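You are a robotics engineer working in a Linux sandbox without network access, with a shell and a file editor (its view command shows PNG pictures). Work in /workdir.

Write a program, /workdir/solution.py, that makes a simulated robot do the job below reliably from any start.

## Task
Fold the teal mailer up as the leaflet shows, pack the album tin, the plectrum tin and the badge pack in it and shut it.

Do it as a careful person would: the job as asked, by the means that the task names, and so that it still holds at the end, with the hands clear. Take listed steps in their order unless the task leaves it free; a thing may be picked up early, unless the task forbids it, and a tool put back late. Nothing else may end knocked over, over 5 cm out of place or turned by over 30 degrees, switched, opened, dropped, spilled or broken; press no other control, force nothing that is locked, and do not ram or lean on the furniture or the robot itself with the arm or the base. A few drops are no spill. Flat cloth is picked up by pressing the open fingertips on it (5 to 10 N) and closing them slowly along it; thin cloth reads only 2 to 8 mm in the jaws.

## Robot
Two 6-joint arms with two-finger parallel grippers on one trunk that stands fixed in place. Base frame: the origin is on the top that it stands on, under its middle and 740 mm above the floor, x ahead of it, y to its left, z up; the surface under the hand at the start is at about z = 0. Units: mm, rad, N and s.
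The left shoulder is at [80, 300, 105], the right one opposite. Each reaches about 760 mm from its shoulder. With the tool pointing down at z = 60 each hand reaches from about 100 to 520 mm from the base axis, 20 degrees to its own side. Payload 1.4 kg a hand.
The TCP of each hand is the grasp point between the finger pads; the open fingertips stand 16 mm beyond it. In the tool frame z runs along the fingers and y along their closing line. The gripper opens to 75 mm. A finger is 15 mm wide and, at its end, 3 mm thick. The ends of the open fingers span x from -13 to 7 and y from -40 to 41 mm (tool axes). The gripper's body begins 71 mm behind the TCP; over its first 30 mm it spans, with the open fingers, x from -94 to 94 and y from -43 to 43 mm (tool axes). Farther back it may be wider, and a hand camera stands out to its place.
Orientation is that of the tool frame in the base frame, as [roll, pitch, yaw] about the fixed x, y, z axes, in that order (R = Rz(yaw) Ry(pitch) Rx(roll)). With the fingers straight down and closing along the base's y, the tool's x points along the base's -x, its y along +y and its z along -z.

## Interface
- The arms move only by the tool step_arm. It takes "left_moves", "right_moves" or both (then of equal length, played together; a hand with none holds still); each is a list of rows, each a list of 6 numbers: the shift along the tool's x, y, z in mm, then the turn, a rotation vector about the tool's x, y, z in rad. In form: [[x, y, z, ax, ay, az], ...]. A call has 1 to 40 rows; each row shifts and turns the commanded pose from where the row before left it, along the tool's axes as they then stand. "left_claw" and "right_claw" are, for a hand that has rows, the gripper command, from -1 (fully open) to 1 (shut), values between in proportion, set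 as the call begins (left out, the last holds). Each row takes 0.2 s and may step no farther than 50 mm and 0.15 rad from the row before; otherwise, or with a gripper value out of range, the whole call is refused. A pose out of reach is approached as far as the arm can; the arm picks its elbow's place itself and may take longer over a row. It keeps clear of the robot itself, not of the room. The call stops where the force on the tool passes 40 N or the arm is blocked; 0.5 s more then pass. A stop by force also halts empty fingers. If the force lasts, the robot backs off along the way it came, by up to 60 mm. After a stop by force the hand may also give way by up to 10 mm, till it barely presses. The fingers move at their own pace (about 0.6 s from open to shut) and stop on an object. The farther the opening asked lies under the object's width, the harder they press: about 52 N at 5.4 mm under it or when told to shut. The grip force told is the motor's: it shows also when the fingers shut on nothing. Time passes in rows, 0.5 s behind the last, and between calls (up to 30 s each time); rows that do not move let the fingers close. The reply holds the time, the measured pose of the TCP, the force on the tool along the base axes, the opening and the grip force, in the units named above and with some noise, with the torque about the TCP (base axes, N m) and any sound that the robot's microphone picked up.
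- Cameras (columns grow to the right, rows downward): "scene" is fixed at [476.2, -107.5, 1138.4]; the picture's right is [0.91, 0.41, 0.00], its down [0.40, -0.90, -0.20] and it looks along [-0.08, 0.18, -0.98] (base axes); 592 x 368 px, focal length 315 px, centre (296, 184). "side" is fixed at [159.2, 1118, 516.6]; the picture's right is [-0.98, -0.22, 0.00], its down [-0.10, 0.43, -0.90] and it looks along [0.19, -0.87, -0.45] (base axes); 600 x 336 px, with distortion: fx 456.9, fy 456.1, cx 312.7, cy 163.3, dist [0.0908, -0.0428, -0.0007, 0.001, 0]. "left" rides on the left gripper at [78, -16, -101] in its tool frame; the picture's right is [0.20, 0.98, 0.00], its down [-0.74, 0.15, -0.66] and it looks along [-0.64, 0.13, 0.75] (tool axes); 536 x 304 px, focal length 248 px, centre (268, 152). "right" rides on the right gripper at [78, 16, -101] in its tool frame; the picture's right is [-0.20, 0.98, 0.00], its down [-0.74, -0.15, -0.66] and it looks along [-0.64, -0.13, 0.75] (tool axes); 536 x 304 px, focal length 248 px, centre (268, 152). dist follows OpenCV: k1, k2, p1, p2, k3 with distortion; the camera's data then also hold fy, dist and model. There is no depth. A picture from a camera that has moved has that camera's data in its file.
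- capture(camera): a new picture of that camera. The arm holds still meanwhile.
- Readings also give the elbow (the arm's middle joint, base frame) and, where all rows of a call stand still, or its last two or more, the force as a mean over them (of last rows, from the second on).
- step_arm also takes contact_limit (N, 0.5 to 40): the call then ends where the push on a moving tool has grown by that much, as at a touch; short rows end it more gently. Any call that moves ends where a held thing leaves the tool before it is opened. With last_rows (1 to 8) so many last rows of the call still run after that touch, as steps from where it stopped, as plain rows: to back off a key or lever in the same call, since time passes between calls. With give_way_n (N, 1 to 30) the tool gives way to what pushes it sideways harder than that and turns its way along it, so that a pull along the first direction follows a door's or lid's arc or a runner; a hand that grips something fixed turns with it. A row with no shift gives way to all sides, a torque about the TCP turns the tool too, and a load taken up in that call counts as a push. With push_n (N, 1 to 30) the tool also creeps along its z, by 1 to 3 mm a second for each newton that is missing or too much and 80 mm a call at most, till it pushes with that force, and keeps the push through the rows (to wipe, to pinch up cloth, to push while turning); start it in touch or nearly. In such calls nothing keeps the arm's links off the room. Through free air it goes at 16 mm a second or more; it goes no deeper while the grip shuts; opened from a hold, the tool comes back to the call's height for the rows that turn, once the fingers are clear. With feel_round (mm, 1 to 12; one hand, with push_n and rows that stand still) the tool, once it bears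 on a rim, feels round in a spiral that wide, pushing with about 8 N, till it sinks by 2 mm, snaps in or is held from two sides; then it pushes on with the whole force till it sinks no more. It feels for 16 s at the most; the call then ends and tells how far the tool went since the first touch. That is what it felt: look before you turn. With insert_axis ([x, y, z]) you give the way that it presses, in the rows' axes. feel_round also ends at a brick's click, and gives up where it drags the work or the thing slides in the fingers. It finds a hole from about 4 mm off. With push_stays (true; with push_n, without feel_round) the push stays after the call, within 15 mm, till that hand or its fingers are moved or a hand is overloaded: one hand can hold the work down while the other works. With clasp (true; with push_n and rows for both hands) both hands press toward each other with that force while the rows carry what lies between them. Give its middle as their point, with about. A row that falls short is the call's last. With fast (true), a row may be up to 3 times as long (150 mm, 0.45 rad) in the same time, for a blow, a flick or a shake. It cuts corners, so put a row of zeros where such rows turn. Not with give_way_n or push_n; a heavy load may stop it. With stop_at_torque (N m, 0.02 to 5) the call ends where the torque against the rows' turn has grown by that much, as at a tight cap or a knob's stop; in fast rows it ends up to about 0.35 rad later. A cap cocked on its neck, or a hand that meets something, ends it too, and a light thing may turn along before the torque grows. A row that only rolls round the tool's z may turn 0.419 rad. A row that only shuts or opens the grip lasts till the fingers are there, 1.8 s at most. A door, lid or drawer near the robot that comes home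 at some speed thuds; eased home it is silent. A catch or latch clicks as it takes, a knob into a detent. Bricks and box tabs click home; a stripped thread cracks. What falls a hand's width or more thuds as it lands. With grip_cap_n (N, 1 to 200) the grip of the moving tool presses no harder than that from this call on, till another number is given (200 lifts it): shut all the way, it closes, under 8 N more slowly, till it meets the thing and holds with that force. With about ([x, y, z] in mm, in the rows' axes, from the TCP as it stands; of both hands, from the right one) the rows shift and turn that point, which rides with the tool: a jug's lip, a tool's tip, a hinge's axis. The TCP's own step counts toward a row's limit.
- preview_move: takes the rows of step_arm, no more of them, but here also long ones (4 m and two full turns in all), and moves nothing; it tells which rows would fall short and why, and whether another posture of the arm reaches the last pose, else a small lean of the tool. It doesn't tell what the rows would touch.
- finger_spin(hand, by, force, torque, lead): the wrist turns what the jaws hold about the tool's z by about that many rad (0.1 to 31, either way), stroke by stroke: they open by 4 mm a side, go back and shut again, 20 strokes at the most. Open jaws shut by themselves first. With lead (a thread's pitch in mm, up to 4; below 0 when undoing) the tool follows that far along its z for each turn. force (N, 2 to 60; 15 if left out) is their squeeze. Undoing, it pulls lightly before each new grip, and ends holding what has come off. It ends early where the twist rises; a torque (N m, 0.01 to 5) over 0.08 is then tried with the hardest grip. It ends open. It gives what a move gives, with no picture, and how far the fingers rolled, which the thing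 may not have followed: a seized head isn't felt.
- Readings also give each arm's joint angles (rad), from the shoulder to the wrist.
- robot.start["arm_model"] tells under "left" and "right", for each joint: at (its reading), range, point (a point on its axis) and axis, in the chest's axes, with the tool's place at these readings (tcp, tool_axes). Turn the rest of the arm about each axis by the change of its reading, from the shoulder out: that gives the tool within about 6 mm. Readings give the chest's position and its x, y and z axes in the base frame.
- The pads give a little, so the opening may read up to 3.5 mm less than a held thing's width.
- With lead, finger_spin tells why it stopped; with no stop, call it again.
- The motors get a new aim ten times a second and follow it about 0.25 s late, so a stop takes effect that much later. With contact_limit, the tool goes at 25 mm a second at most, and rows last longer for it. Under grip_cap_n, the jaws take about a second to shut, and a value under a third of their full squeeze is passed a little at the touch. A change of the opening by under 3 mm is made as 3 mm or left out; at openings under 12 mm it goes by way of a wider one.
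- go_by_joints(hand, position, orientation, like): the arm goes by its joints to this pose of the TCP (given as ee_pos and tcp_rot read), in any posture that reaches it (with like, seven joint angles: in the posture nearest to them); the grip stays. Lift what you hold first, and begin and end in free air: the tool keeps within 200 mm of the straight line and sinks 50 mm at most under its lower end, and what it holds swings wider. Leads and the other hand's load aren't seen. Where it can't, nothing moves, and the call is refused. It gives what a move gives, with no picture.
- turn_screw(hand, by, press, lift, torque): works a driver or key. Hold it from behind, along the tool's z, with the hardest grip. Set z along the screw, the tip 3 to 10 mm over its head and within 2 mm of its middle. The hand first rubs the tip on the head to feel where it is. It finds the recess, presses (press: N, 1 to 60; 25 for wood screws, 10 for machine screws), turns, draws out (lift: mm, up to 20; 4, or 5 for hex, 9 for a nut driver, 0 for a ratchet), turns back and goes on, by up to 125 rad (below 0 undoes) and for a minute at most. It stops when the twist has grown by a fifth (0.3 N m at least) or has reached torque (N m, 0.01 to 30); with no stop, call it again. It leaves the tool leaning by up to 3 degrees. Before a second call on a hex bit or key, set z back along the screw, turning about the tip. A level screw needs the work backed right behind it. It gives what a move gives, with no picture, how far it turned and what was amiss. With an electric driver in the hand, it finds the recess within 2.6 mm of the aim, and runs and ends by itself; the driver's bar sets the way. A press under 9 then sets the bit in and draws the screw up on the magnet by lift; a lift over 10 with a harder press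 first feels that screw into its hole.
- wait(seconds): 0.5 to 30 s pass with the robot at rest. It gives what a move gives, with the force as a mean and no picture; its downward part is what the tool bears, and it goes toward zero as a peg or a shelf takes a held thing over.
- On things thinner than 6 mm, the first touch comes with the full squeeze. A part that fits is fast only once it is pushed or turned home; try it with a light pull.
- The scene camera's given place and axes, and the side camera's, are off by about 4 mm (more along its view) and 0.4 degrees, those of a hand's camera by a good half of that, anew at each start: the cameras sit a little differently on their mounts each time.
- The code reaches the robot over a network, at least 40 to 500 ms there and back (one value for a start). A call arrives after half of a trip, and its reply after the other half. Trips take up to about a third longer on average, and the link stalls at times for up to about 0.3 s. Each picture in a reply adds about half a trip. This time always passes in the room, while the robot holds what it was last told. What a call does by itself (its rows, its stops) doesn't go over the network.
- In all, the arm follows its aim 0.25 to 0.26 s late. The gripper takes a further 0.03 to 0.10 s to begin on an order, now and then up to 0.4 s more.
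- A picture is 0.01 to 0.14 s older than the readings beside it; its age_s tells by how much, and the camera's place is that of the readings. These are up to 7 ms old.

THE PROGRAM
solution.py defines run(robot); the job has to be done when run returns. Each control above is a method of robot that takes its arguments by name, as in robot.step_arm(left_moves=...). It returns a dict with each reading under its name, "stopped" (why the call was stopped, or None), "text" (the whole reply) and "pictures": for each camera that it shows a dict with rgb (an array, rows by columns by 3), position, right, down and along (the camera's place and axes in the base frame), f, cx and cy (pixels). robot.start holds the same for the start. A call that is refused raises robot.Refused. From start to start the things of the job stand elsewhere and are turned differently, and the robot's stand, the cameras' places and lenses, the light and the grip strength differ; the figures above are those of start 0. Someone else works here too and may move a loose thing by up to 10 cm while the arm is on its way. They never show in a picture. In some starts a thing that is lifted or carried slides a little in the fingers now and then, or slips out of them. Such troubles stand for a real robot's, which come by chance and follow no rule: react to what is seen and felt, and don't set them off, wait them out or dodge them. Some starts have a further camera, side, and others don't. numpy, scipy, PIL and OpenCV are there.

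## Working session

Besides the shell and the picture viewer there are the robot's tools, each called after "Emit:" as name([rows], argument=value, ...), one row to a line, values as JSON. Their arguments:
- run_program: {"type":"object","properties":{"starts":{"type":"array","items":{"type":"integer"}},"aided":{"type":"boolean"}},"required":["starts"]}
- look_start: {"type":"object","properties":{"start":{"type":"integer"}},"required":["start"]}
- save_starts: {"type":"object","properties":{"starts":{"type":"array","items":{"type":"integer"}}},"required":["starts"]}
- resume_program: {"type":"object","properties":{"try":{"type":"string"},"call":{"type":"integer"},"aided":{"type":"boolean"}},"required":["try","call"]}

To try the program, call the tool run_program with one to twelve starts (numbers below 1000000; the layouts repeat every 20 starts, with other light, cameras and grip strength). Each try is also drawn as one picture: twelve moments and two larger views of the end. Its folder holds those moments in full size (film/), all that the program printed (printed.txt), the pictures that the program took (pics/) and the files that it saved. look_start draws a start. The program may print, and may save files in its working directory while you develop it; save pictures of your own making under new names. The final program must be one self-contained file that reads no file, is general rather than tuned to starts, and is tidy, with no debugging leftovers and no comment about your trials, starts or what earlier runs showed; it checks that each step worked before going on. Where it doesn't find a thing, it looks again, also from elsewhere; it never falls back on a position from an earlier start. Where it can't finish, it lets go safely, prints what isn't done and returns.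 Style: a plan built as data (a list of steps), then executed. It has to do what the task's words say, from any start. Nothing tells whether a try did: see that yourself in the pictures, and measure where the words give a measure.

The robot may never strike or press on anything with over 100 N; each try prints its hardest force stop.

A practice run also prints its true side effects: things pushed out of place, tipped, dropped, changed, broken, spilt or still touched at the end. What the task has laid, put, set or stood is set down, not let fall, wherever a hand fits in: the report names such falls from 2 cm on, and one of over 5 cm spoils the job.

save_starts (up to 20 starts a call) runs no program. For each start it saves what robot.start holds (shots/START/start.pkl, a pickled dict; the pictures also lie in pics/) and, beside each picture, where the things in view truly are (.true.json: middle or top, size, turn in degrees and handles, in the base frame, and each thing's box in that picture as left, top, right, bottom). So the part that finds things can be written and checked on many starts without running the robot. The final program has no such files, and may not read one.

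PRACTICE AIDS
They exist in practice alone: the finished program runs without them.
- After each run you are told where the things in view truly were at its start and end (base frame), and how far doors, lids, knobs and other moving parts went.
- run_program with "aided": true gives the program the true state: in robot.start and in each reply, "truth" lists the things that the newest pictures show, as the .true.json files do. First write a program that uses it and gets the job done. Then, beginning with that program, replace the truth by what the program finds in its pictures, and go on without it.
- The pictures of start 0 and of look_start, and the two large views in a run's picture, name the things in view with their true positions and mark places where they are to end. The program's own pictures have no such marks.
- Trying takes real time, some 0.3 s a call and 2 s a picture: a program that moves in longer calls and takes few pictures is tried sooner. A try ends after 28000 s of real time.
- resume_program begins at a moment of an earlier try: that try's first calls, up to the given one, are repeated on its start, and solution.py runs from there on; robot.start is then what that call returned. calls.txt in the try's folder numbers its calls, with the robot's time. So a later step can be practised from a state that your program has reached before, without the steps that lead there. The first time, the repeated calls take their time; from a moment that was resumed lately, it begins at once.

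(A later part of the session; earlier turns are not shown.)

```bash
cd /workdir; grep -n '^[0-9]* ##' runs/057_start20/log.txt | cut -c1-260 | tail -8; ./L 057_start20 440 510
```

```text
319:372 ## roll the left wall t=639 F=87 B=88 T=17 lFE=87 lBE=89 rFE=90 rBE=90 rO=90 rW=80 rI=100 @320,-8,0,-91 08:43
347:403 ## pack the album tin t=691 F=89 B=88 T=17 lFE=90 lBE=90 lO=90 lW=80 lI=99 rFE=90 rBE=90 rO=90 rW=80 rI=100 @317,-7,0,-91 08:46
360:418 ## pack the plectrum tin t=724 F=89 B=89 T=17 lFE=90 lBE=90 lO=90 lW=80 lI=99 rFE=90 rBE=90 rO=90 rW=80 rI=100 @317,-7,0,-91 08:46
371:432 ## pack the badge pack t=748 F=89 B=89 T=17 lFE=90 lBE=90 lO=90 lW=80 lI=99 rFE=90 rBE=90 rO=90 rW=80 rI=100 @317,-7,0,-91 08:47
383:447 ## fold the left wing t=779 F=89 B=89 T=17 lFE=90 lBE=90 lO=90 lW=80 lI=99 rFE=90 rBE=90 rO=90 rW=80 rI=100 @317,-7,0,-91 08:48
395:459 ## fold the right wing t=801 F=89 B=89 T=16 lFE=90 lBE=90 lWg=172 lO=90 lW=81 lI=98 rFE=90 rBE=90 rO=90 rW=80 rI=100 @318,-8,0,-90 08:49
404:470 ## tuck the flap in and shut the lid t=822 F=90 B=91 L=42 T=16 lFE=90 lBE=90 lWg=172 lO=90 lW=81 lI=98 rFE=90 rBE=90 rWg=88 rO=90 rW=80 rI=100 @324,-7,1,-87 08:50
458:528 ## END t=951 cpu=86 F=91 B=91 L=61 T=48 lFE=90 lBE=90 lWg=103 lO=90 lW=81 lI=98 rFE=90 rBE=90 rWg=89 rO=90 rW=80 rI=100 @370,-16,0,-80
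440 pick  r[417,72,48] e[2,-3,-6] F[-1,1,-2] 
441 approach>travel  r[-50,-23,131] e[1,1,-3] F[3,-3,-2] 
442 approach>travel  r[2,-28,111] e[2,0,-4] F[-1,1,1] 
444   LOOK right d[-4,1,0.5]
445 pack  r[3,5,38] e[3,-2,0] F[1,0,5] 
446 release>grip  r[3,5,39] e[3,-2,1] F[0,0,0] w56.6 
447 pack  r[1,-37,112] e[1,-1,-3] F[4,0,-3] 
447 ## fold the left wing t=779 F=89 B=89 T=17 lFE=90 lBE=90 lO=90 lW=80 lI=99 rFE=90 rBE=90 rO=90 rW=80 rI=100 @317,-7,0,-91 08:48
448 approach>travel  r[48,-61,104] e[1,-3,-2] F[-1,1,0] w48.5 
450   MISFIT right d[-4,1,0.5]
450   LOOK right d[-2,1,0.6]
451 hold_front>pinch_front  r[48,-61,45] e[1,-2,-1] F[0,0,1] 
452 pinch_front>grip  r[47,-61,44] e[0,-2,-1] F[1,0,3] w2.3 
453 approach>travel  l[-186,131,129] e[1,0,-1] F[-1,2,1] w75.0 
455   LOOK left d[-4,1,0.1]
456 fold_left_wing  l[-53,65,123] e[0,-3,-7] F[-3,-5,-1] L=-2 lWg=137
457 fold_left_wing  l[-57,60,127] e[1,-3,-2] F[0,2,0] w6.2 L=0 lWg=172 lW=81
458 let_go>grip  r[47,-58,44] e[0,-1,-1] F[1,0,1] w49.0 
459 let_go  r[48,-57,103] e[1,0,-2] F[2,-2,-4] 
459 ## fold the right wing t=801 F=89 B=89 T=16 lFE=90 lBE=90 lWg=172 lO=90 lW=81 lI=98 rFE=90 rBE=90 rO=90 rW=80 rI=100 @318,-8,0,-90 08:49
460 approach>travel  r[178,91,134] e[0,-1,0] F[1,0,1] w0.0 B=90
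462   LOOK right d[-4,1,-0.2]
463 fold_right_wing  r[80,26,130] e[7,3,-4] F[4,1,3] rWg=104
464 fold_right_wing  l[-58,24,115] e[0,-3,-2] F[0,4,3] r[77,-6,92] e[4,1,-2] F[2,4,0] L=37 @323,-6,1,-87
465 fold_right_wing  l[-58,22,111] e[0,-2,-3] F[0,0,2] r[144,-17,118] e[1,-1,-1] F[-4,-3,-3] L=42 rWg=88
467   LOOK right d[-4,0,0.1] L:44/42(67,129/139) T:15/16(42,82/82) rWg:95/88(12,22/23?)
470   LOOK right d[-4,0,0.1] rWg:89/88(26,26/28)
470 ## tuck the flap in and shut the lid t=822 F=90 B=91 L=42 T=16 lFE=90 lBE=90 lWg=172 lO=90 lW=81 lI=98 rFE=90 rBE=90 rWg=88 rO=90 rW=80 rI=100 @324,-7,1,-87 08:50
471 travel  r[26,-14,231] e[1,-2,-1] F[0,3,2] w75.0 
472 tuck_in  r[28,-18,129] e[3,8,2] F[2,-8,0] L=45 T=76 @335,-1,0,-85
473 tuck_in  r[27,-17,131] e[2,2,6] F[2,-3,4] w71.3 
474 tuck_in  r[25,-15,127] e[0,1,5] F[0,3,5] w64.9 T=87
475 tuck_in  r[25,-13,125] e[0,-1,6] F[0,3,6] w56.1 T=97 @333,-1,0,-85
476 tuck_in  r[25,-10,125] e[0,-3,8] F[1,0,2] w47.6 T=107 stopped in row 2 (right hand): the held thing left the tool; the commanded pose is now the measured one
477 tuck_in  r[25,-11,124] e[0,-3,6] F[4,-4,8] w47.4 
478 tuck_in  l[-62,23,104] e[-5,-1,-13] F[-2,-4,-2] w24.2 L=51 T=103 lWg=158 @338,-2,0,-83
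479 tuck_in  l[-119,11,126] e[-2,1,-6] F[2,0,-3] T=101 lWg=103 @340,-2,0,-84
480 travel  l[-131,-19,154] e[-1,1,-6] F[-3,-3,-5] L=55 T=98
481 tuck_in  r[32,-32,72] e[7,-13,-17] F[-3,3,2] L=83 T=73
482 tuck_in  l[-70,-24,89] e[-15,-8,-22] F[2,4,2] 
483 tuck_in  r[28,-24,81] e[3,-6,-8] F[0,0,-2] w75.0 T=62 @342,0,0,-83
484 tuck_in  r[46,-42,137] e[1,-2,-3] F[1,1,-4] T=59
486 tuck_in  l[-65,-29,70] e[-10,-4,-7] F[-5,-2,22] F=91 L=88 T=31 @346,-7,0,-83
487 tuck_in  l[-151,-38,155] e[-1,2,-5] F[1,-1,-2] L=64 T=48 @347,-9,0,-82
489   MISFIT left d[-27,2,-4.9] L:90/64(21,30/80?) T:90/48 lWg:90/103 ~B ~T
489   LOOK left d[-3,0,0.1] L:59/64(24,40/71?) T:91/48 lWg:90/103
492   LOOK left d[-4,0,0.1] L:61/64(11,18/49?) T:91/48 lWg:90/103 ~B ~L
495   LOOK left d[-3,0,0.0] B:107/91(21,58/81) L:49/64(21,25/44?) T:91/48 lWg:90/103
498   LOOK left d[-3,0,0.0] B:93/91(39,58/105?) L:61/64(39,51/96?) T:90/48 lWg:91/103 ~T
501   MISFIT left d[-3,0,0.0] B:107/91(33,59/101?) L:90/64(33,48/82?) T:90/48 lWg:91/103 ~T
501   MISFIT left d[-3,0,-2.0] B:107/91(32,59/102?) L:90/64(32,48/83?) T:90/48 lWg:91/103 ~T
504   LOOK left d[-3,0,-0.0] B:93/91(38,52/76) L:62/64(38,45/68) T:90/48 lWg:91/103 ~T
504 !! Trying to tuck the flap in and shut the lid: the cameras do not make out the lid.
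505 travel  r[24,-13,227] e[-1,-1,-5] F[1,-2,-2] w75.0 
506 tuck_in  r[26,-16,82] e[1,26,3] F[2,-7,0] L=80 T=50 @364,-3,0,-78
507 tuck_in  r[31,-42,83] e[6,-5,-10] F[0,4,2] w71.1 L=76 T=55 @359,-7,0,-81
508 tuck_in  r[31,-42,78] e[6,-9,-13] F[-1,3,2] w65.1 L=79 T=57
509 tuck_in  r[32,-41,73] e[7,-13,-17] F[-2,3,1] w57.0 L=82 T=62
510 tuck_in  r[33,-38,70] e[8,-15,-20] F[-1,1,1] w49.0 L=85 T=64 @361,-7,0,-81
```

```bash
cd /workdir; for s in 21 28 22 34; do echo "=== $s"; n=$(grep '## tuck the flap' runs/057_start$s/log.txt | cut -d' ' -f1); W=200 ./L 057_start$s $n $((n+24)); done
```

```text
=== 21
447   LOOK right d[-9,-4,-1.0] rWg:89/88(14,14/15)
447 ## tuck the flap in and shut the lid t=789 F=89 B=89 L=41 T=18 lFE=90 lBE=90 lWg=172 lO=90 lW=81 lI=98 rFE=90 rBE=90 rWg=88 rO=90 rW=80 rI=100 @333,-4,2,-86 08:50
448 travel  r[25,-13,232] e[0,-2,0] F[-1,2,2] w74.9 B=91
449 tuck_in  r[32,-18,131] e[7,7,0] F[3,-7,1] L=43 T=75 @343,3,0,-84
450 tuck_in  r[29,-17,133] e[4,1,5] F[2,-3,4] w71.4 
451 tuck_in  r[27,-15,129] e[2,0,5] F[-1,2,5] w64.6 T=84
452 tuck_in  r[27,-13,127] e[2,-2,5] F[0,2,7] w57.0 T=94
453 tuck_in  r[26,-11,127] e[1,-4,8] F[1,2,7] w47.1 T=104 @341,2,0,-84
454 tuck_in  l[-61,25,110] e[-1,1,-6] F[-1,-3,-2] w24.3 L=45 T=102 lWg=160
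455 tuck_in  l[-117,12,130] e[3,1,-1] F[2,0,-2] F=90 lWg=103 @344,2,0,-84
456 travel  l[-126,-18,158] e[4,2,-2] F[-2,-1,-2] 
457 tuck_in  r[33,-32,73] e[8,-12,-17] F[-1,1,3] L=83 T=73 @349,3,0,-84
458 tuck_in  l[-63,-26,95] e[-8,-9,-16] F[3,4,3] 
459 tuck_in  r[29,-24,82] e[4,-5,-8] F[1,0,-1] w74.9 L=79 T=66 @354,5,0,-84
460 tuck_in  r[45,-41,139] e[0,0,0] F[0,0,-3] T=58
462 tuck_in  l[-61,-29,71] e[-6,-4,-5] F[-2,0,20] L=87 T=36 @358,1,0,-83
463 tuck_in  l[-148,-38,160] e[2,2,0] F[2,-1,-3] L=63 T=46 @358,-1,0,-83
465   MISFIT left d[-34,-7,-4.0] L:90/63(20,64/140?) T:90/46 lWg:90/103 ~F ~B
465   MISFIT left d[-23,-12,-12.0] L:90/63(19,53/111?) T:90/46 lWg:90/103 ~F
468   MISFIT left d[-34,-7,-4.0] F:91/91(0,0/12?) L:90/63(12,51/127?) T:90/46 lWg:90/103 ~B ~L
468   MISFIT left d[-35,-10,-0.0] F:91/91(0,0/12?) L:90/63(4,54/122?) T:90/46 lWg:90/103 ~B ~L ~T
471   LOOK left d[-31,-8,-1.4] F:100/91(0,0/23?) B:71/91(70,159/195) L:82/63(66,136/139) T:46/46(30,63/64) lWg:90/103 ~F
=== 28
403   LOOK right d[-1,4,0.3] rWg:89/88(27,29/33)
403 ## tuck the flap in and shut the lid t=747 F=90 B=91 L=42 T=16 lFE=90 lBE=90 lWg=172 lO=90 lW=81 lI=98 rFE=90 rBE=90 rWg=88 rO=90 rW=80 rI=99 @318,-61,1,-89 08:47
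404 travel  r[25,-13,229] e[0,-1,-3] F[-1,-2,-2] w75.1 
405 tuck_in  r[29,-24,131] e[4,3,1] F[1,-7,3] L=45 T=73 @326,-55,0,-87
406 tuck_in  r[27,-23,131] e[2,-2,5] F[2,-4,4] w71.3 
407 tuck_in  r[25,-20,127] e[0,-2,4] F[-2,4,8] w64.7 T=84
408 tuck_in  r[25,-17,125] e[0,-4,5] F[2,1,7] w57.1 T=95
409 tuck_in  r[25,-13,123] e[0,-4,5] F[0,1,6] w47.3 T=110
410 tuck_in  l[-63,24,109] e[-5,-3,-8] F[-1,-2,-3] w23.8 lWg=156
411 tuck_in  l[-118,14,133] e[0,0,2] F[2,3,0] lWg=103
412 travel  l[-129,-22,157] e[1,-2,-3] F[-3,-1,-3] 
413 tuck_in  r[19,-18,107] e[-6,2,18] F[0,0,9] F=91 L=55 T=108 @333,-50,0,-87
414 tuck_in  l[-47,-9,140] e[8,9,29] F[-1,2,11]  @335,-52,0,-88
415 tuck_in  r[23,-21,99] e[-2,-1,9] F[2,-1,-1] w75.1 F=88 T=103
416 tuck_in  r[46,-46,140] e[1,-4,0] F[2,0,-6] NEAR:rfore-behind1 L=68 T=64 @341,-43,0,-85
419 tuck_in  l[-65,-33,70] e[-10,-7,-6] F[-2,-2,20] F=91 L=87 T=39 @341,-41,0,-85
420 tuck_in  l[-149,-41,159] e[1,-1,-1] F[2,0,-2] L=63 T=51 @342,-43,0,-85
422   MISFIT left d[-25,-14,-3.7] L:90/63(37,90/142?) T:90/51 lWg:90/103 ~F
422   LOOK left d[-2,3,0.4] L:71/63(42,80/145?) T:91/51 lWg:90/103
425   LOOK left d[-2,4,0.2] L:62/63(50,93/120) T:91/51 lWg:90/103
=== 22
486   LOOK right d[-3,1,0.1] rWg:90/88(30,30/31)
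486 ## tuck the flap in and shut the lid t=818 F=90 B=91 L=42 T=16 lFE=90 lBE=90 lWg=172 lO=90 lW=81 lI=99 rFE=90 rBE=90 rWg=88 rO=90 rW=80 rI=99 @327,-9,2,-87 08:51
487 travel  r[25,-11,227] e[0,1,-5] F[-1,1,2] w74.8 
488 tuck_in  r[29,-18,127] e[3,9,-1] F[0,-6,3] L=45 T=78 @335,-3,0,-85
489 tuck_in  r[26,-16,127] e[1,4,2] F[0,-1,4] w71.2 T=80
490 tuck_in  r[24,-14,125] e[-1,2,2] F[0,3,5] w63.0 T=91 lI=98
491 tuck_in  r[24,-12,122] e[-1,0,2] F[1,-1,2] w58.0 T=102 @333,-4,0,-86
492 tuck_in  r[24,-9,120] e[-1,-1,2] F[-1,1,5] w48.5 T=114
493 tuck_in  l[-65,24,111] e[-5,-3,-6] F[0,-3,-2] w24.5 lWg=156
494 tuck_in  l[-121,12,131] e[-1,-1,-1] F[3,0,-3] lWg=103
495 travel  l[-131,-20,157] e[-1,0,-3] F[-3,-1,-2] 
496 tuck_in  r[23,-22,88] e[-2,-4,-1] F[0,0,0] L=69 T=106 @337,-2,0,-86 stopped in row 9 (right hand): the held thing left the tool; the commanded pose is now the measured one
497 tuck_in  r[25,-22,87] e[0,-3,-3] F[-2,-2,7] 
498 tuck_in  l[-61,-15,107] e[-6,2,-4] F[1,4,4] L=73
499 tuck_in  r[25,-14,97] e[0,5,8] F[-1,0,0] w75.0 T=102
500 tuck_in  r[48,-41,138] e[3,0,-2] F[3,0,-4] 
502 tuck_in  l[-70,-31,65] e[-15,-7,-12] F[-1,-1,21] L=92 T=88 @334,-2,0,-86
503 tuck_in  l[-152,-40,159] e[-2,0,-1] F[2,0,-1] 
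505   LOOK left d[0,-1,0.0] L:86/92(58,118/121) lWg:90/103
505 ## take the hands away t=864 F=89 B=91 L=92 T=88 lFE=90 lBE=90 lWg=103 lO=90 lW=81 lI=98 rFE=90 rBE=90 rWg=89 rO=90 rW=80 rI=99 @334,-3,0,-86 08:53
507 ## END t=870 cpu=67 F=89 B=91 L=92 T=88 lFE=90 lBE=90 lWg=103 lO=90 lW=81 lI=98 rFE=90 rBE=90 rWg=89 rO=90 rW=80 rI=99 @334,-3,0,-86
=== 34
478   LOOK right d[-12,2,-0.6] rWg:91/88(30,39/41)
478 ## tuck the flap in and shut the lid t=1080 F=89 B=90 L=42 T=18 lFE=90 lBE=90 lWg=172 lO=90 lW=81 lI=98 rFE=90 rBE=90 rWg=88 rO=90 rW=80 rI=99 @341,-12,1,-86 08:58
479 travel  r[26,-14,230] e[1,-2,-1] F[1,1,3] w75.1 
480 tuck_in  r[31,-18,129] e[6,9,1] F[3,-6,2] L=45 T=76 @352,-6,0,-84
481 tuck_in  r[28,-18,130] e[3,2,5] F[2,-3,5] w71.3 
482 tuck_in  r[26,-15,126] e[1,2,4] F[1,3,6] w64.7 T=87
483 tuck_in  r[26,-12,123] e[1,1,4] F[0,2,5] w56.0 T=101 @350,-7,0,-84
484 tuck_in  r[27,-6,122] e[2,2,5] F[-1,2,9] w40.3 T=121 @348,-8,0,-84
485 tuck_in  l[-60,23,109] e[-2,-1,-8] F[-2,-4,-3] w24.1 T=114 lWg=157
486 tuck_in  l[-117,11,129] e[1,0,-2] F[0,4,-1] lWg=103
487 travel  l[-129,-20,157] e[1,0,-3] F[-2,-2,-2] F=90
488 tuck_in  r[27,-21,89] e[2,-2,0] F[1,0,2] L=68 T=105 @353,-5,0,-83 stopped in row 9 (right hand): the held thing left the tool; the commanded pose is now the measured one
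489 tuck_in  r[27,-23,88] e[2,-4,-2] F[4,-1,8] 
490 tuck_in  l[-56,-13,109] e[-1,4,-2] F[1,4,6] L=70
491 tuck_in  r[27,-13,99] e[2,6,9] F[2,0,0] w75.1 F=88 T=103
492 tuck_in  r[46,-41,139] e[1,0,-1] F[0,1,-2]  @350,-7,0,-84
494 tuck_in  l[-66,-32,64] e[-11,-7,-12] F[-2,0,20] L=91 T=88 @348,-6,0,-84
495 tuck_in  l[-149,-39,159] e[1,1,-1] F[2,0,-2] 
497   LOOK left d[-11,2,-0.8] L:85/91(54,67/86) lWg:90/103
497 ## take the hands away t=1136 F=89 B=91 L=91 T=88 lFE=90 lBE=90 lWg=103 lO=90 lW=81 lI=98 rFE=90 rBE=90 rWg=89 rO=90 rW=80 rI=99 @349,-7,0,-84 09:00
499 ## END t=1144 cpu=80 F=89 B=91 L=91 T=88 lFE=90 lBE=90 lWg=103 lO=90 lW=81 lI=98 rFE=90 rBE=90 rWg=89 rO=90 rW=80 rI=99 @349,-7,0,-84
```

```bash
cd /workdir; echo "== 26"; W=190 ./L 057_start26 25 130; echo "== 27"; W=190 ./L 057_start27 25 130 | head -70
```

```text
== 26
25 pick>grip  r[-365,2,2] e[1,1,-2] F[-2,-1,4] w55.0 
26 lay_aside>pick  r[-366,3,52] e[0,2,-2] F[0,4,-4] 
27 lay_aside>travel  r[-450,-159,45] e[-1,3,-3] F[2,5,-2] 
28 lay_aside  r[-451,-161,3] e[-2,0,1] F[1,2,2] 
29 release>grip  r[-450,-160,1] e[-2,2,-2] F[0,-2,2] w68.0 
30 lay_aside  r[-449,-161,58] e[0,1,-5] F[0,1,-2] 
33 take_aim>travel  r[-207,248,74] e[0,1,0] F[3,-2,2] w75.0 
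35 lay_aside>pick  r[-205,249,3] e[0,1,-1] F[1,0,2] w68.0 
36 pick>grip  r[-206,249,3] e[0,0,-1] F[0,-1,3] w47.1 
37 lay_aside>pick  r[-206,248,53] e[0,0,-1] F[0,-1,-3] 
38 lay_aside>travel  r[-469,52,46] e[-1,1,-2] F[2,4,0] 
39 lay_aside  r[-469,52,3] e[-1,1,-1] F[0,0,1] 
40 release>grip  r[-469,52,3] e[-1,1,-1] F[1,0,1] w60.1 
41 lay_aside  r[-468,54,63] e[0,2,-1] F[2,3,-3] 
44 draw_near>travel  r[-105,-238,53] e[1,0,3] F[-1,4,0] w0.0 
45 take_aim>draw_near  r[-158,-139,56] e[-2,1,-4] F[0,0,-2]  @336,45,0,76
47 take_aim>travel  r[-177,-94,73] e[0,2,-1] F[-1,1,-2] w74.7 
49 lay_aside>pick  r[-176,-94,3] e[1,1,-1] F[0,0,1] w64.7 
50 pick>grip  r[-175,-93,3] e[2,1,-1] F[0,-1,3] w42.4  @334,46,0,75
51 lay_aside>pick  r[-177,-91,49] e[0,3,-5] F[0,0,-4] 
51 !! Trying to lay the things aside: there is no free place for the badge pack.
53 locate>travel  r[-452,102,131] e[0,1,1] F[-1,-2,1] w75.0 
58 take_aim>travel  r[-180,-93,73] e[2,0,-1] F[-3,4,-2] w75.0 
60 lay_aside>pick  r[-174,-88,5] e[1,1,1] F[0,-1,2] w65.0 
61 pick>grip  r[-174,-88,4] e[1,1,0] F[-2,1,3] w42.1  @332,46,0,75
62 lay_aside>pick  r[-175,-86,50] e[0,3,-4] F[0,0,-3] 
62 !! Trying to lay the things aside: there is no free place for the badge pack.
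62 ## END t=126 cpu=11  @331,46,0,75
== 27
25 pick>grip  r[-165,303,3] e[3,-2,-1] F[-1,0,1] w55.0 
26 lay_aside>pick  r[-163,306,55] e[4,0,1] F[-1,1,-1]  stopped in row 4 (right hand): the held thing left the tool; the commanded pose is now the measured one
26 !! Trying to lay the things aside: stopped in row 4 (right hand): the held thing left the tool; the commanded pose is now the measured one.
28 locate>travel  r[-178,586,131] e[2,1,1] F[-2,-1,2] w74.8 
33 take_aim>travel  r[-168,309,76] e[0,-2,2] F[2,4,-2] w74.8 
35 lay_aside>pick  r[-165,310,4] e[2,0,0] F[-1,0,3] w74.8 
36 pick>grip  r[-165,310,4] e[2,0,0] F[0,1,2] w55.0 
37 lay_aside>pick  r[-165,312,51] e[2,2,-3] F[0,0,-3] 
38 lay_aside>travel  r[-407,464,55] e[20,-32,4] F[0,-1,0]  stopped in row 10 (right hand): the held thing left the tool; the commanded pose is now the measured one
38 !! Trying to lay the things aside: stopped in row 10 (right hand): the held thing left the tool; the commanded pose is now the measured one.
38 ## END t=71 cpu=11  @304,211,0,156
```

```bash
cd /workdir; echo "== 33"; W=220 ./L 057_start33 270 280;  W=220 ./L 057_start33 396 425; echo "== 21"; W=220 ./L 057_start21 260 268; grep -h -i "leant\|ram\|N)" runs/057_start*/log.txt | cut -c1-250 | head
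```

```text
== 33
271   LOOK right d[2,6,0.9] lFE:-32/-31(10,28/28) rFE:-31/-31(25,25/25)
274   LOOK right d[2,6,0.9] lFE:-31/-31(13,35/38) rFE:-30/-31(11,11/14)
275 let_go  l[-27,17,62] e[-2,0,-1] F[0,0,-2] 
275 ## fold up the back wall t=408 F=82 T=19 lFE=-31 rFE=-31 @335,-95,0,-1 08:35
276 approach>travel  r[-188,-53,55] e[-28,-68,15] F[1,0,1] w0.0  right hand out of reach, approached as far as the arm can: row 27 (row 27: the arm would meet the other arm; short by 2.0 mm and 0.07 rad)
276 !! Trying to fold up the back wall: the arm fell short.
277 approach>travel  r[-161,17,40] e[-1,2,0] F[0,1,-1] w0.0 
279   LOOK right d[3,7,1.0]
280 hold_down  r[-165,17,1] e[-5,2,-2] F[0,1,20] 
396 roll_wall>swing  l[-53,-62,54] e[0,0,2] F[2,1,1] lO=6 @313,-3,12,-91
397 roll_wall  r[222,-10,22] e[-2,2,-2] F[1,0,-3] rO=2
398 roll_wall>swing  l[-47,-63,47] e[0,-2,1] F[-3,-2,-1] lO=1 rO=10 rW=6 rI=6 @313,-3,0,-91
399 roll_wall  r[204,-11,66] e[-2,1,-5] F[1,-1,-5] rO=25 rW=9 rI=8
400 roll_wall  r[225,-12,37] e[-2,0,-4] F[1,1,3] w75.0 rO=30 rW=6 rI=5
401 roll_wall  r[111,-12,100] e[0,0,-2] F[2,1,1] rO=90 rW=8 rI=7
402 roll_wall  r[79,-13,69] e[-2,-1,-5] F[4,-1,0] rW=84 rI=12
403 roll_wall  r[97,-16,18] e[3,-4,-7] F[-3,0,2] rW=98 rI=57
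404 latch  r[94,-15,23] e[-1,-3,-9] F[1,-1,-3] w8.4 F=87 B=87 rW=71 rI=109 @314,-7,3,-90
405 latch>grip  r[94,-15,23] e[-1,-3,-9] F[0,-1,0] w15.5 F=85 rW=69 @312,-5,0,-91
406 latch>grip  r[93,-15,23] e[-2,-3,-9] F[-1,1,0] w9.0 
407 latch  r[94,-18,20] e[-1,-6,-7] F[-1,1,11] rW=78 rI=102
408 latch  r[96,-23,8] e[1,-11,-19] F[-3,3,12] rW=81 rI=99 heard: click, click
409 latch  r[100,-16,18] e[5,-4,-12] F[-2,0,-5] F=88 @315,-12,6,-91
410 latch>grip  r[100,-16,17] e[5,-4,-13] F[-1,0,-1] w38.1  @311,-8,3,-91 right hand out of reach, approached as far as the arm can: row 1 (row 1: the arm can't take that pose from this posture; short by 0.0 mm and 0.07 
410 !! Trying to roll the right wall: the arm fell short.
411 let_go>grip  l[-44,-64,47] e[3,-3,1] F[-1,0,-1] w49.0  @311,-8,0,-90
412 let_go  l[-48,-66,105] e[-1,-5,-1] F[0,-2,-3] 
413 back_out  r[82,1,46] e[-11,13,21] F[1,-2,-3] 
414 approach>travel  l[-47,-72,107] e[0,-2,2] F[1,2,1] w49.0 
416   LOOK left d[4,5,0.2] rO:-1/90 rW:-0/81 rI:1/98
417 hold_front>pinch_front  l[-48,-63,45] e[-1,-1,0] F[1,0,2] 
418 pinch_front>grip  l[-47,-62,45] e[0,-1,0] F[0,-1,2] w2.5  @309,-8,1,-91
420   MISFIT right d[6,6,1.2] F:87/88(0,0/25?) B:88/88(5,62/82?) rO:-1/90 rW:-0/81 rI:1/98 ~F ~rBE ~rO ~rW ~rI
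420   MISFIT right d[-3,3,-0.8] F:87/88(11,11/24?) B:88/88(5,60/79?) rO:-1/90 rW:-0/81 rI:1/98 ~rBE ~rO ~rW ~rI
423   LOOK right d[3,3,0.9] F:87/88(23,23/34) B:88/88(83,161/171) rBE:96/90(10,10/14?) rO:38/90(0,0/41?) rW:2/81(0,0/21?) rI:1/98(0,0/19?)
== 21
262   LOOK left d[-8,-3,-1.0] lFE:89/89(5,5/5?) lWg:-1/-7
265   LOOK left d[-8,-4,-1.0] lFE:86/89(5,5/5?) lWg:-2/-7
266 !! Trying to fold in the left front ear: the arm fell short.
267 let_go>grip  r[47,-68,40] e[2,0,-4] F[1,-1,0] w49.0 
268 let_go  r[47,-67,102] e[2,1,-2] F[-2,0,-3] 
268 ## fold in the right back ear t=472 F=76 B=72 T=20 lFE=89 lBE=82 lWg=-7 rFE=-19 rBE=-16 @325,1,0,-91 08:38
268    TIGHT left {'other': 7, 'front': 28} [230.  54. 116.]
```

```bash
cd /workdir; grep -h "out of reach" runs/05[5-7]_start*/log.txt | sed -E 's/ +/ /g' | cut -c1-330; echo; grep -h "^266" runs/057_start21/log.txt | cut -c1-400; ls runs/057_start27; cat runs/057_start27/calls.txt | sed -n 20,40p | cut -c1-200; ls runs | tail -20
```

```text
266 inspect>vantage l[-134,-116,96] e[-45,-44,-11] F[-2,-2,-0] left hand out of reach, approached as far as the arm can: row 5 (row 5: the arm would meet the other arm; short by 5.0 mm and 0.07 rad)
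276 hold_down>approach>travel r[-188,-53,55] e[-28,-68,15] F[1,-0,1] w0.0 right hand out of reach, approached as far as the arm can: row 27 (row 27: the arm would meet the other arm; short by 2.0 mm and 0.07 rad)
410 latch>grip r[100,-16,17] e[5,-4,-13] F[-1,0,-1] w38.1 @311,-8,3,-91 right hand out of reach, approached as far as the arm can: row 1 (row 1: the arm can't take that pose from this posture; short by 0.0 mm and 0.07 rad)

266 inspect>vantage  l[-134,-116,96] e[-45,-44,-11] F[-2,-2,-0]  left hand out of reach, approached as far as the arm can: row 5 (row 5: the arm would meet the other arm; short by 5.0 mm and 0.07 rad)
266 !! Trying to fold in the left front ear: the arm fell short.
calls.txt
film
film.png
log.txt
looks
pics
printed.txt
solution.py
states.pkl
20 45.8 s capture
21 46.8 s capture
22 50.1 s step_arm
23 50.1 s capture
24 52.2 s step_arm
25 53.6 s step_arm
26 55.4 s step_arm
27 55.4 s capture
28 58.5 s step_arm
29 58.6 s capture
30 58.7 s capture
31 58.8 s capture
32 59.9 s capture
33 63.2 s step_arm
34 63.3 s capture
35 65.4 s step_arm
36 66.8 s step_arm
37 68.2 s step_arm
38 71.2 s step_arm
048_start5
048_start9
049_start0
050_start0
051_start0
052_start0
053_start0
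054_start0
055_start1
055_start13
055_start8
055_start9
057_start20
057_start21
057_start22
057_start26
057_start27
057_start28
057_start33
057_start34
```

```bash
cd /workdir; for s in 20 21 22 28 33 34; do echo "== $s"; grep -E "STROKE|## slide|## line the cameras up there|!!" runs/057_start$s/log.txt | head -16 | cut -c1-170; done; grep -E "stroke " runs/057_start22/log.txt | grep -oE "^[0-9]+|@.*" | paste -sd' ' | cut -c1-1500
```

```text
== 20
55 ## slide the mailer into place t=102  @213,84,0,-88 08:26
55    STROKE [[-148.0, 59.0], [148.0, -59.0]] 0 [[[262.0, 234.0], [343.0, 93.0]], [[156.0, -67.0], [237.0, -207.0]]]
66    STROKE [[-148.0, -59.0], [148.0, 59.0]] 42 [[[227.0, 115.0], [158.0, -37.0]], [[370.0, -170.0], [456.0, -150.0]]]
77    STROKE [[-148.0, 59.0], [148.0, -59.0]] 33 [[[281.0, 104.0], [221.0, 30.0]], [[299.0, -214.0], [407.0, -228.0]]]
88    STROKE [[-148.0, 59.0], [148.0, -59.0]] 52 [[[269.0, 89.0], [194.0, -48.0]], [[360.0, -216.0], [490.0, -166.0]]]
99    STROKE [[-148.0, 59.0], [148.0, -59.0]] 0 [[[258.0, 105.0], [223.0, 33.0]], [[439.0, -157.0], [404.0, -229.0]]]
110    STROKE [[-148.0, 59.0], [148.0, -59.0]] 0 [[[257.0, 106.0], [223.0, 33.0]], [[437.0, -157.0], [403.0, -230.0]]]
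121    STROKE [[-148.0, 59.0], [148.0, -59.0]] 0 [[[238.0, 83.0], [221.0, 31.0]], [[423.0, -177.0], [406.0, -229.0]]]
132    STROKE [[-148.0, 59.0], [148.0, -59.0]] 31 [[[222.0, 47.0], [194.0, -48.0]], [[415.0, -206.0], [490.0, -166.0]]]
143    STROKE [[-81.0, 241.0], [148.0, -59.0]] 6 [[[284.0, 158.0], [261.0, 134.0]], [[480.0, -164.0], [490.0, -166.0]]]
154 ## line the cameras up there t=222  @350,-108,0,-3 08:29
504 !! Trying to tuck the flap in and shut the lid: the cameras do not make out the lid.
528 !! Trying to tuck the flap in and shut the lid: the lid does not stay shut.
== 21
55 ## slide the mailer into place t=92  @294,111,0,75 08:26
55    STROKE [[148.0, 59.0], [-148.0, -59.0]] 0 [[[270.0, 265.0], [374.0, 90.0]], [[306.0, -51.0], [410.0, -227.0]]]
66    STROKE [[81.0, 241.0], [-148.0, -59.0]] -35 [[[164.0, 101.0], [300.0, 146.0]], [[366.0, -217.0], [284.0, -231.0]]]
77    STROKE [[81.0, 241.0], [-148.0, -59.0]] -38 [[[283.0, 134.0], [423.0, 134.0]], [[288.0, -244.0], [194.0, -166.0]]]
88    STROKE [[81.0, 241.0], [-148.0, -59.0]] -9 [[[369.0, 157.0], [423.0, 134.0]], [[190.0, -175.0], [194.0, -166.0]]]
99 ## line the cameras up there t=144  @354,-93,0,4 08:28
266 !! Trying to fold in the left front ear: the arm fell short.
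474 !! Trying to tuck the flap in and shut the lid: the lid does not stay shut.
501 !! Trying to tuck the flap in and shut the lid: the lid does not stay shut.
== 22
60 ## slide the mailer into place t=119  @405,49,0,-99 08:27
60    STROKE [[-148.0, -59.0], [148.0, 59.0]] 0 [[[363.0, 190.0], [238.0, 98.0]], [[466.0, -111.0], [342.0, -203.0]]]
71    STROKE [[-148.0, -59.0], [148.0, 59.0]] 0 [[[331.0, 157.0], [280.0, 119.0]], [[356.0, -161.0], [305.0, -198.0]]]
82    STROKE [[-148.0, -59.0], [148.0, 59.0]] 53 [[[278.0, 117.0], [165.0, -2.0]], [[305.0, -200.0], [436.0, -170.0]]]
93    STROKE [[-148.0, 59.0], [148.0, -59.0]] 46 [[[373.0, 132.0], [243.0, 56.0]], [[250.0, -162.0], [366.0, -238.0]]]
104    STROKE [[-148.0, 59.0], [148.0, -59.0]] 59 [[[299.0, 102.0], [194.0, -48.0]], [[350.0, -213.0], [490.0, -166.0]]]
115    STROKE [[-148.0, 59.0], [148.0, -59.0]] 0 [[[272.0, 107.0], [224.0, 34.0]], [[450.0, -157.0], [402.0, -230.0]]]
126    STROKE [[-148.0, 59.0], [148.0, -59.0]] 0 [[[259.0, 99.0], [226.0, 37.0]], [[431.0, -169.0], [398.0, -231.0]]]
137    STROKE [[-148.0, 59.0], [148.0, -59.0]] 35 [[[241.0, 76.0], [194.0, -48.0]], [[417.0, -189.0], [490.0, -166.0]]]
148    STROKE [[-148.0, 59.0], [148.0, -59.0]] 13 [[[211.0, 18.0], [194.0, -48.0]], [[473.0, -162.0], [490.0, -166.0]]]
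159    STROKE [[-81.0, 241.0], [148.0, -59.0]] 7 [[[291.0, 155.0], [261.0, 134.0]], [[482.0, -170.0], [490.0, -166.0]]]
170 !! Trying to slide the mailer into place: the mailer does not follow the fingers.
170 ## line the cameras up there t=240  @345,-102,0,-3 08:30
== 28
64 ## slide the mailer into place t=132  @257,158,0,8 08:27
64    STROKE [[50.0, 313.0], [50.0, -131.5]] 0 [[[260.0, 476.0], [348.0, 210.0]], [[324.0, 37.0], [412.0, -229.0]]]
75    STROKE [[81.0, 241.0], [-148.0, -59.0]] -3 [[[365.0, 150.0], [417.0, 134.0]], [[154.0, -163.0], [188.0, -166.0]]]
86 ## line the cameras up there t=164  @335,-99,0,4 08:28
428 !! Trying to tuck the flap in and shut the lid: the lid does not stay shut.
455 !! Trying to tuck the flap in and shut the lid: the lid does not stay shut.
== 33
56 ## slide the mailer into place t=107  @216,110,0,-137 08:26
56    STROKE [[-148.0, -59.0], [148.0, 59.0]] 0 [[[290.0, 255.0], [373.0, 127.0]], [[156.0, -34.0], [239.0, -162.0]]]
67    STROKE [[-148.0, -59.0], [148.0, 59.0]] 47 [[[364.0, 143.0], [242.0, 100.0]], [[208.0, -135.0], [339.0, -203.0]]]
78    STROKE [[-148.0, -59.0], [148.0, 59.0]] 51 [[[241.0, 108.0], [163.0, -9.0]], [[291.0, -206.0], [440.0, -166.0]]]
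89    STROKE [[-148.0, 59.0], [148.0, -59.0]] 43 [[[342.0, 125.0], [239.0, 52.0]], [[240.0, -177.0], [373.0, -237.0]]]
100    STROKE [[-148.0, 59.0], [148.0, -59.0]] 31 [[[296.0, 112.0], [219.0, 27.0]], [[330.0, -205.0], [411.0, -226.0]]]
111    STROKE [[-148.0, 59.0], [148.0, -59.0]] 51 [[[278.0, 91.0], [194.0, -48.0]], [[374.0, -212.0], [490.0, -166.0]]]
122    STROKE [[-148.0, 59.0], [148.0, -59.0]] 0 [[[269.0, 104.0], [225.0, 35.0]], [[445.0, -162.0], [400.0, -231.0]]]
133    STROKE [[-148.0, 59.0], [148.0, -59.0]] 0 [[[269.0, 107.0], [227.0, 38.0]], [[437.0, -163.0], [396.0, -232.0]]]
144    STROKE [[-148.0, 59.0], [148.0, -59.0]] 0 [[[268.0, 108.0], [227.0, 39.0]], [[436.0, -163.0], [395.0, -232.0]]]
155    STROKE [[-81.0, 241.0], [148.0, -59.0]] 0 [[[417.0, 198.0], [390.0, 145.0]], [[422.0, -179.0], [395.0, -232.0]]]
166 !! Trying to slide the mailer into place: the mailer does not follow the fingers.
166    STROKE [[-148.0, 59.0], [148.0, -59.0]] 37 [[[228.0, 38.0], [194.0, -48.0]], [[393.0, -235.0], [490.0, -166.0]]]
177    STROKE [[-81.0, 241.0], [148.0, -59.0]] 12 [[[307.0, 176.0], [261.0, 134.0]], [[469.0, -165.0], [490.0, -166.0]]]
188    STROKE [[-81.0, 241.0], [148.0, -59.0]] 5 [[[288.0, 154.0], [261.0, 134.0]], [[488.0, -166.0], [490.0, -166.0]]]
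199 ## line the cameras up there t=270  @335,-102,0,-1 08:31
== 34
57 ## slide the mailer into place t=126  @185,136,0,175 08:27
57    STROKE [[-50.0, -131.5], [-50.0, 313.0]] 0 [[[236.0, 265.0], [407.0, 124.0]], [[201.0, -178.0], [371.0, -319.0]]]
68    STROKE [[148.0, -59.0], [-148.0, 59.0]] 0 [[[122.0, 152.0], [245.0, 103.0]], [[354.0, -67.0], [477.0, -116.0]]]
79    STROKE [[148.0, -59.0], [-148.0, 59.0]] -52 [[[250.0, 96.0], [413.0, 116.0]], [[474.0, -131.0], [372.0, -200.0]]]
90    STROKE [[148.0, 59.0], [-148.0, -59.0]] -58 [[[266.0, 90.0], [415.0, 74.0]], [[500.0, -126.0], [357.0, -239.0]]]
101    STROKE [[81.0, 241.0], [-148.0, -59.0]] -37 [[[145.0, 101.0], [293.0, 145.0]], [[369.0, -203.0], [290.0, -233.0]]]
112    STROKE [[81.0, 241.0], [-148.0, -59.0]] -40 [[[286.0, 130.0], [423.0, 134.0]], [[300.0, -247.0], [194.0, -166.0]]]
123    STROKE [[81.0, 241.0], [-148.0, -59.0]] -11 [[[373.0, 161.0], [423.0, 134.0]], [[202.0, -176.0], [194.0, -166.0]]]
134 ## line the cameras up there t=261  @352,-104,0,5 08:30
65 66 @411,40,0,-99 67 @344,-2,0,-107 68 76 77 78 @293,-39,0,-108 79 @292,-41,0,-107 87 88 @292,-29,0,-108 89 @307,-17,0,-93 90 @311,-15,0,-91 98 99 100 @325,-60,0,-58 101 @324,-56,0,-59 109 110 111 @349,-32,0,-40 112 @360,-25,0,-34 120 121 122 @345,-36,0,-36 123 131 132 133 @329,-58,0,-35 134 142 143 144 @342,-73,0,-13 145 153 154 155 @344,-96,0,-7 156 @342,-95,0,-7 164 165 166 @345,-102,0,-4 167
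```

```bash
cd /workdir; W=200 ./L 057_start33 111 144; W=200 ./L 057_start20 88 110
```

```text
111   LOOK right d[4,4,0.4]
111    STROKE [[-148.0, 59.0], [148.0, -59.0]] 51 [[[278.0, 91.0], [194.0, -48.0]], [[374.0, -212.0], [490.0, -166.0]]]
112 stroke>travel  l[-164,76,37] e[1,0,2] F[3,-1,0] w0.0 
113 stroke>travel  r[164,-73,36] e[-1,3,1] F[2,3,1] w0.0 
115   LOOK left d[3,4,0.5]
116 stroke  l[-165,77,3] e[-1,0,9] F[-3,-1,14] r[164,-73,2] e[-1,2,8] F[2,2,11] 
117 stroke  l[-139,59,7] e[12,-5,4] F[-3,-1,2] r[157,-71,2] e[5,-8,0] F[5,-5,6] 
118 stroke  l[-75,-99,9] e[24,-5,7] F[-2,1,1] r[157,-1,1] e[-35,-62,0] F[-3,-11,9]  @343,-42,0,-40
119 stroke  l[-120,-97,50] e[-3,-1,-3] F[0,0,-2] r[211,61,48] e[1,-1,-3] F[-2,-4,-3]  @354,-35,0,-36
122   LOOK right d[3,6,1.1]
122    STROKE [[-148.0, 59.0], [148.0, -59.0]] 0 [[[269.0, 104.0], [225.0, 35.0]], [[445.0, -162.0], [400.0, -231.0]]]
123 stroke>travel  l[-164,76,36] e[1,0,1] F[4,-2,1] w0.0 
124 stroke>travel  r[164,-74,34] e[-1,2,-1] F[6,7,2] w0.0 
126   LOOK left d[2,6,1.1]
127 stroke  l[-165,76,2] e[-1,0,8] F[-5,0,14] r[163,-74,2] e[-2,2,8] F[2,1,7] 
128 stroke  l[-146,65,6] e[6,1,4] F[-2,0,1] r[159,-71,1] e[7,-8,0] F[6,-2,6] 
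129 stroke  l[-130,-41,11] e[20,-23,9] F[-3,1,0] r[147,-126,1] e[-8,19,0] F[3,6,4]  @351,-34,0,-37
130 stroke  l[-163,-5,51] e[-1,1,0] F[2,-1,-2] r[167,-158,49] e[0,-1,-2] F[0,0,-3] 
133   LOOK right d[2,5,0.7]
133    STROKE [[-148.0, 59.0], [148.0, -59.0]] 0 [[[269.0, 107.0], [227.0, 38.0]], [[437.0, -163.0], [396.0, -232.0]]]
134 stroke>travel  l[-163,78,37] e[2,2,2] F[3,0,3] w0.0 
135 stroke>travel  r[165,-75,36] e[0,1,1] F[-2,-4,0] w0.0 
137   LOOK left d[2,5,0.7]
138 stroke  l[-163,76,3] e[1,0,9] F[-3,1,13] r[165,-74,2] e[0,2,8] F[1,0,8] 
139 stroke  l[-136,60,10] e[16,-3,8] F[-2,2,1] r[159,-72,2] e[6,-8,0] F[6,-4,7] 
140 stroke  l[-123,-42,12] e[22,-25,10] F[1,1,0] r[152,-124,2] e[-7,20,0] F[4,5,4] 
141 stroke  l[-159,-3,53] e[-1,1,1] F[-1,-2,-3] r[171,-156,49] e[-1,0,-2] F[0,0,-1] 
144   LOOK right d[2,5,0.4]
144    STROKE [[-148.0, 59.0], [148.0, -59.0]] 0 [[[268.0, 108.0], [227.0, 39.0]], [[436.0, -163.0], [395.0, -232.0]]]
88   LOOK right d[-3,1,0.3]
88    STROKE [[-148.0, 59.0], [148.0, -59.0]] 52 [[[269.0, 89.0], [194.0, -48.0]], [[360.0, -216.0], [490.0, -166.0]]]
89 stroke>travel  l[-163,78,35] e[2,2,0] F[4,0,0] w0.0 
90 stroke>travel  r[163,-78,33] e[-2,-2,-2] F[2,3,0] w0.0 
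92   LOOK left d[-3,1,0.3]
93 stroke  l[-164,76,2] e[0,0,8] F[-2,-1,12] r[163,-76,0] e[-2,-1,6] F[-1,0,10] 
94 stroke  l[-145,64,6] e[7,1,5] F[0,0,3] r[160,-75,0] e[7,-12,0] F[6,-6,7] 
95 stroke  l[-64,-87,8] e[28,-1,7] F[-3,3,1] r[162,14,-1] e[-34,-61,0] F[0,-10,8]  @345,-35,0,-38
96 stroke  l[-111,-87,48] e[0,0,-3] F[0,0,-3] r[213,76,45] e[0,-2,-4] F[1,2,-3]  @352,-26,0,-34
99   LOOK right d[-3,0,0.5]
99    STROKE [[-148.0, 59.0], [148.0, -59.0]] 0 [[[258.0, 105.0], [223.0, 33.0]], [[439.0, -157.0], [404.0, -229.0]]]
100 stroke>travel  l[-164,76,38] e[1,0,4] F[3,-1,0] w0.0 
101 stroke>travel  r[160,-77,31] e[-5,-1,-4] F[4,5,0] w0.0 
103   LOOK left d[-4,0,0.4]
104 stroke  l[-165,76,2] e[-1,0,8] F[-2,0,14] r[163,-75,1] e[-3,1,7] F[3,4,9] 
105 stroke  l[-142,63,6] e[10,-1,5] F[-3,1,1] r[158,-73,1] e[6,-10,0] F[6,-3,7] 
106 stroke  l[-119,-41,9] e[22,-25,8] F[-2,1,0] r[155,-124,0] e[-8,19,0] F[3,10,4] 
107 stroke  l[-154,-2,51] e[0,2,0] F[2,-3,-1] r[176,-158,47] e[0,-3,-3] F[0,-1,-2]  @350,-26,0,-34
110   LOOK right d[-3,0,0.1]
110    STROKE [[-148.0, 59.0], [148.0, -59.0]] 0 [[[257.0, 106.0], [223.0, 33.0]], [[437.0, -157.0], [403.0, -230.0]]]
```

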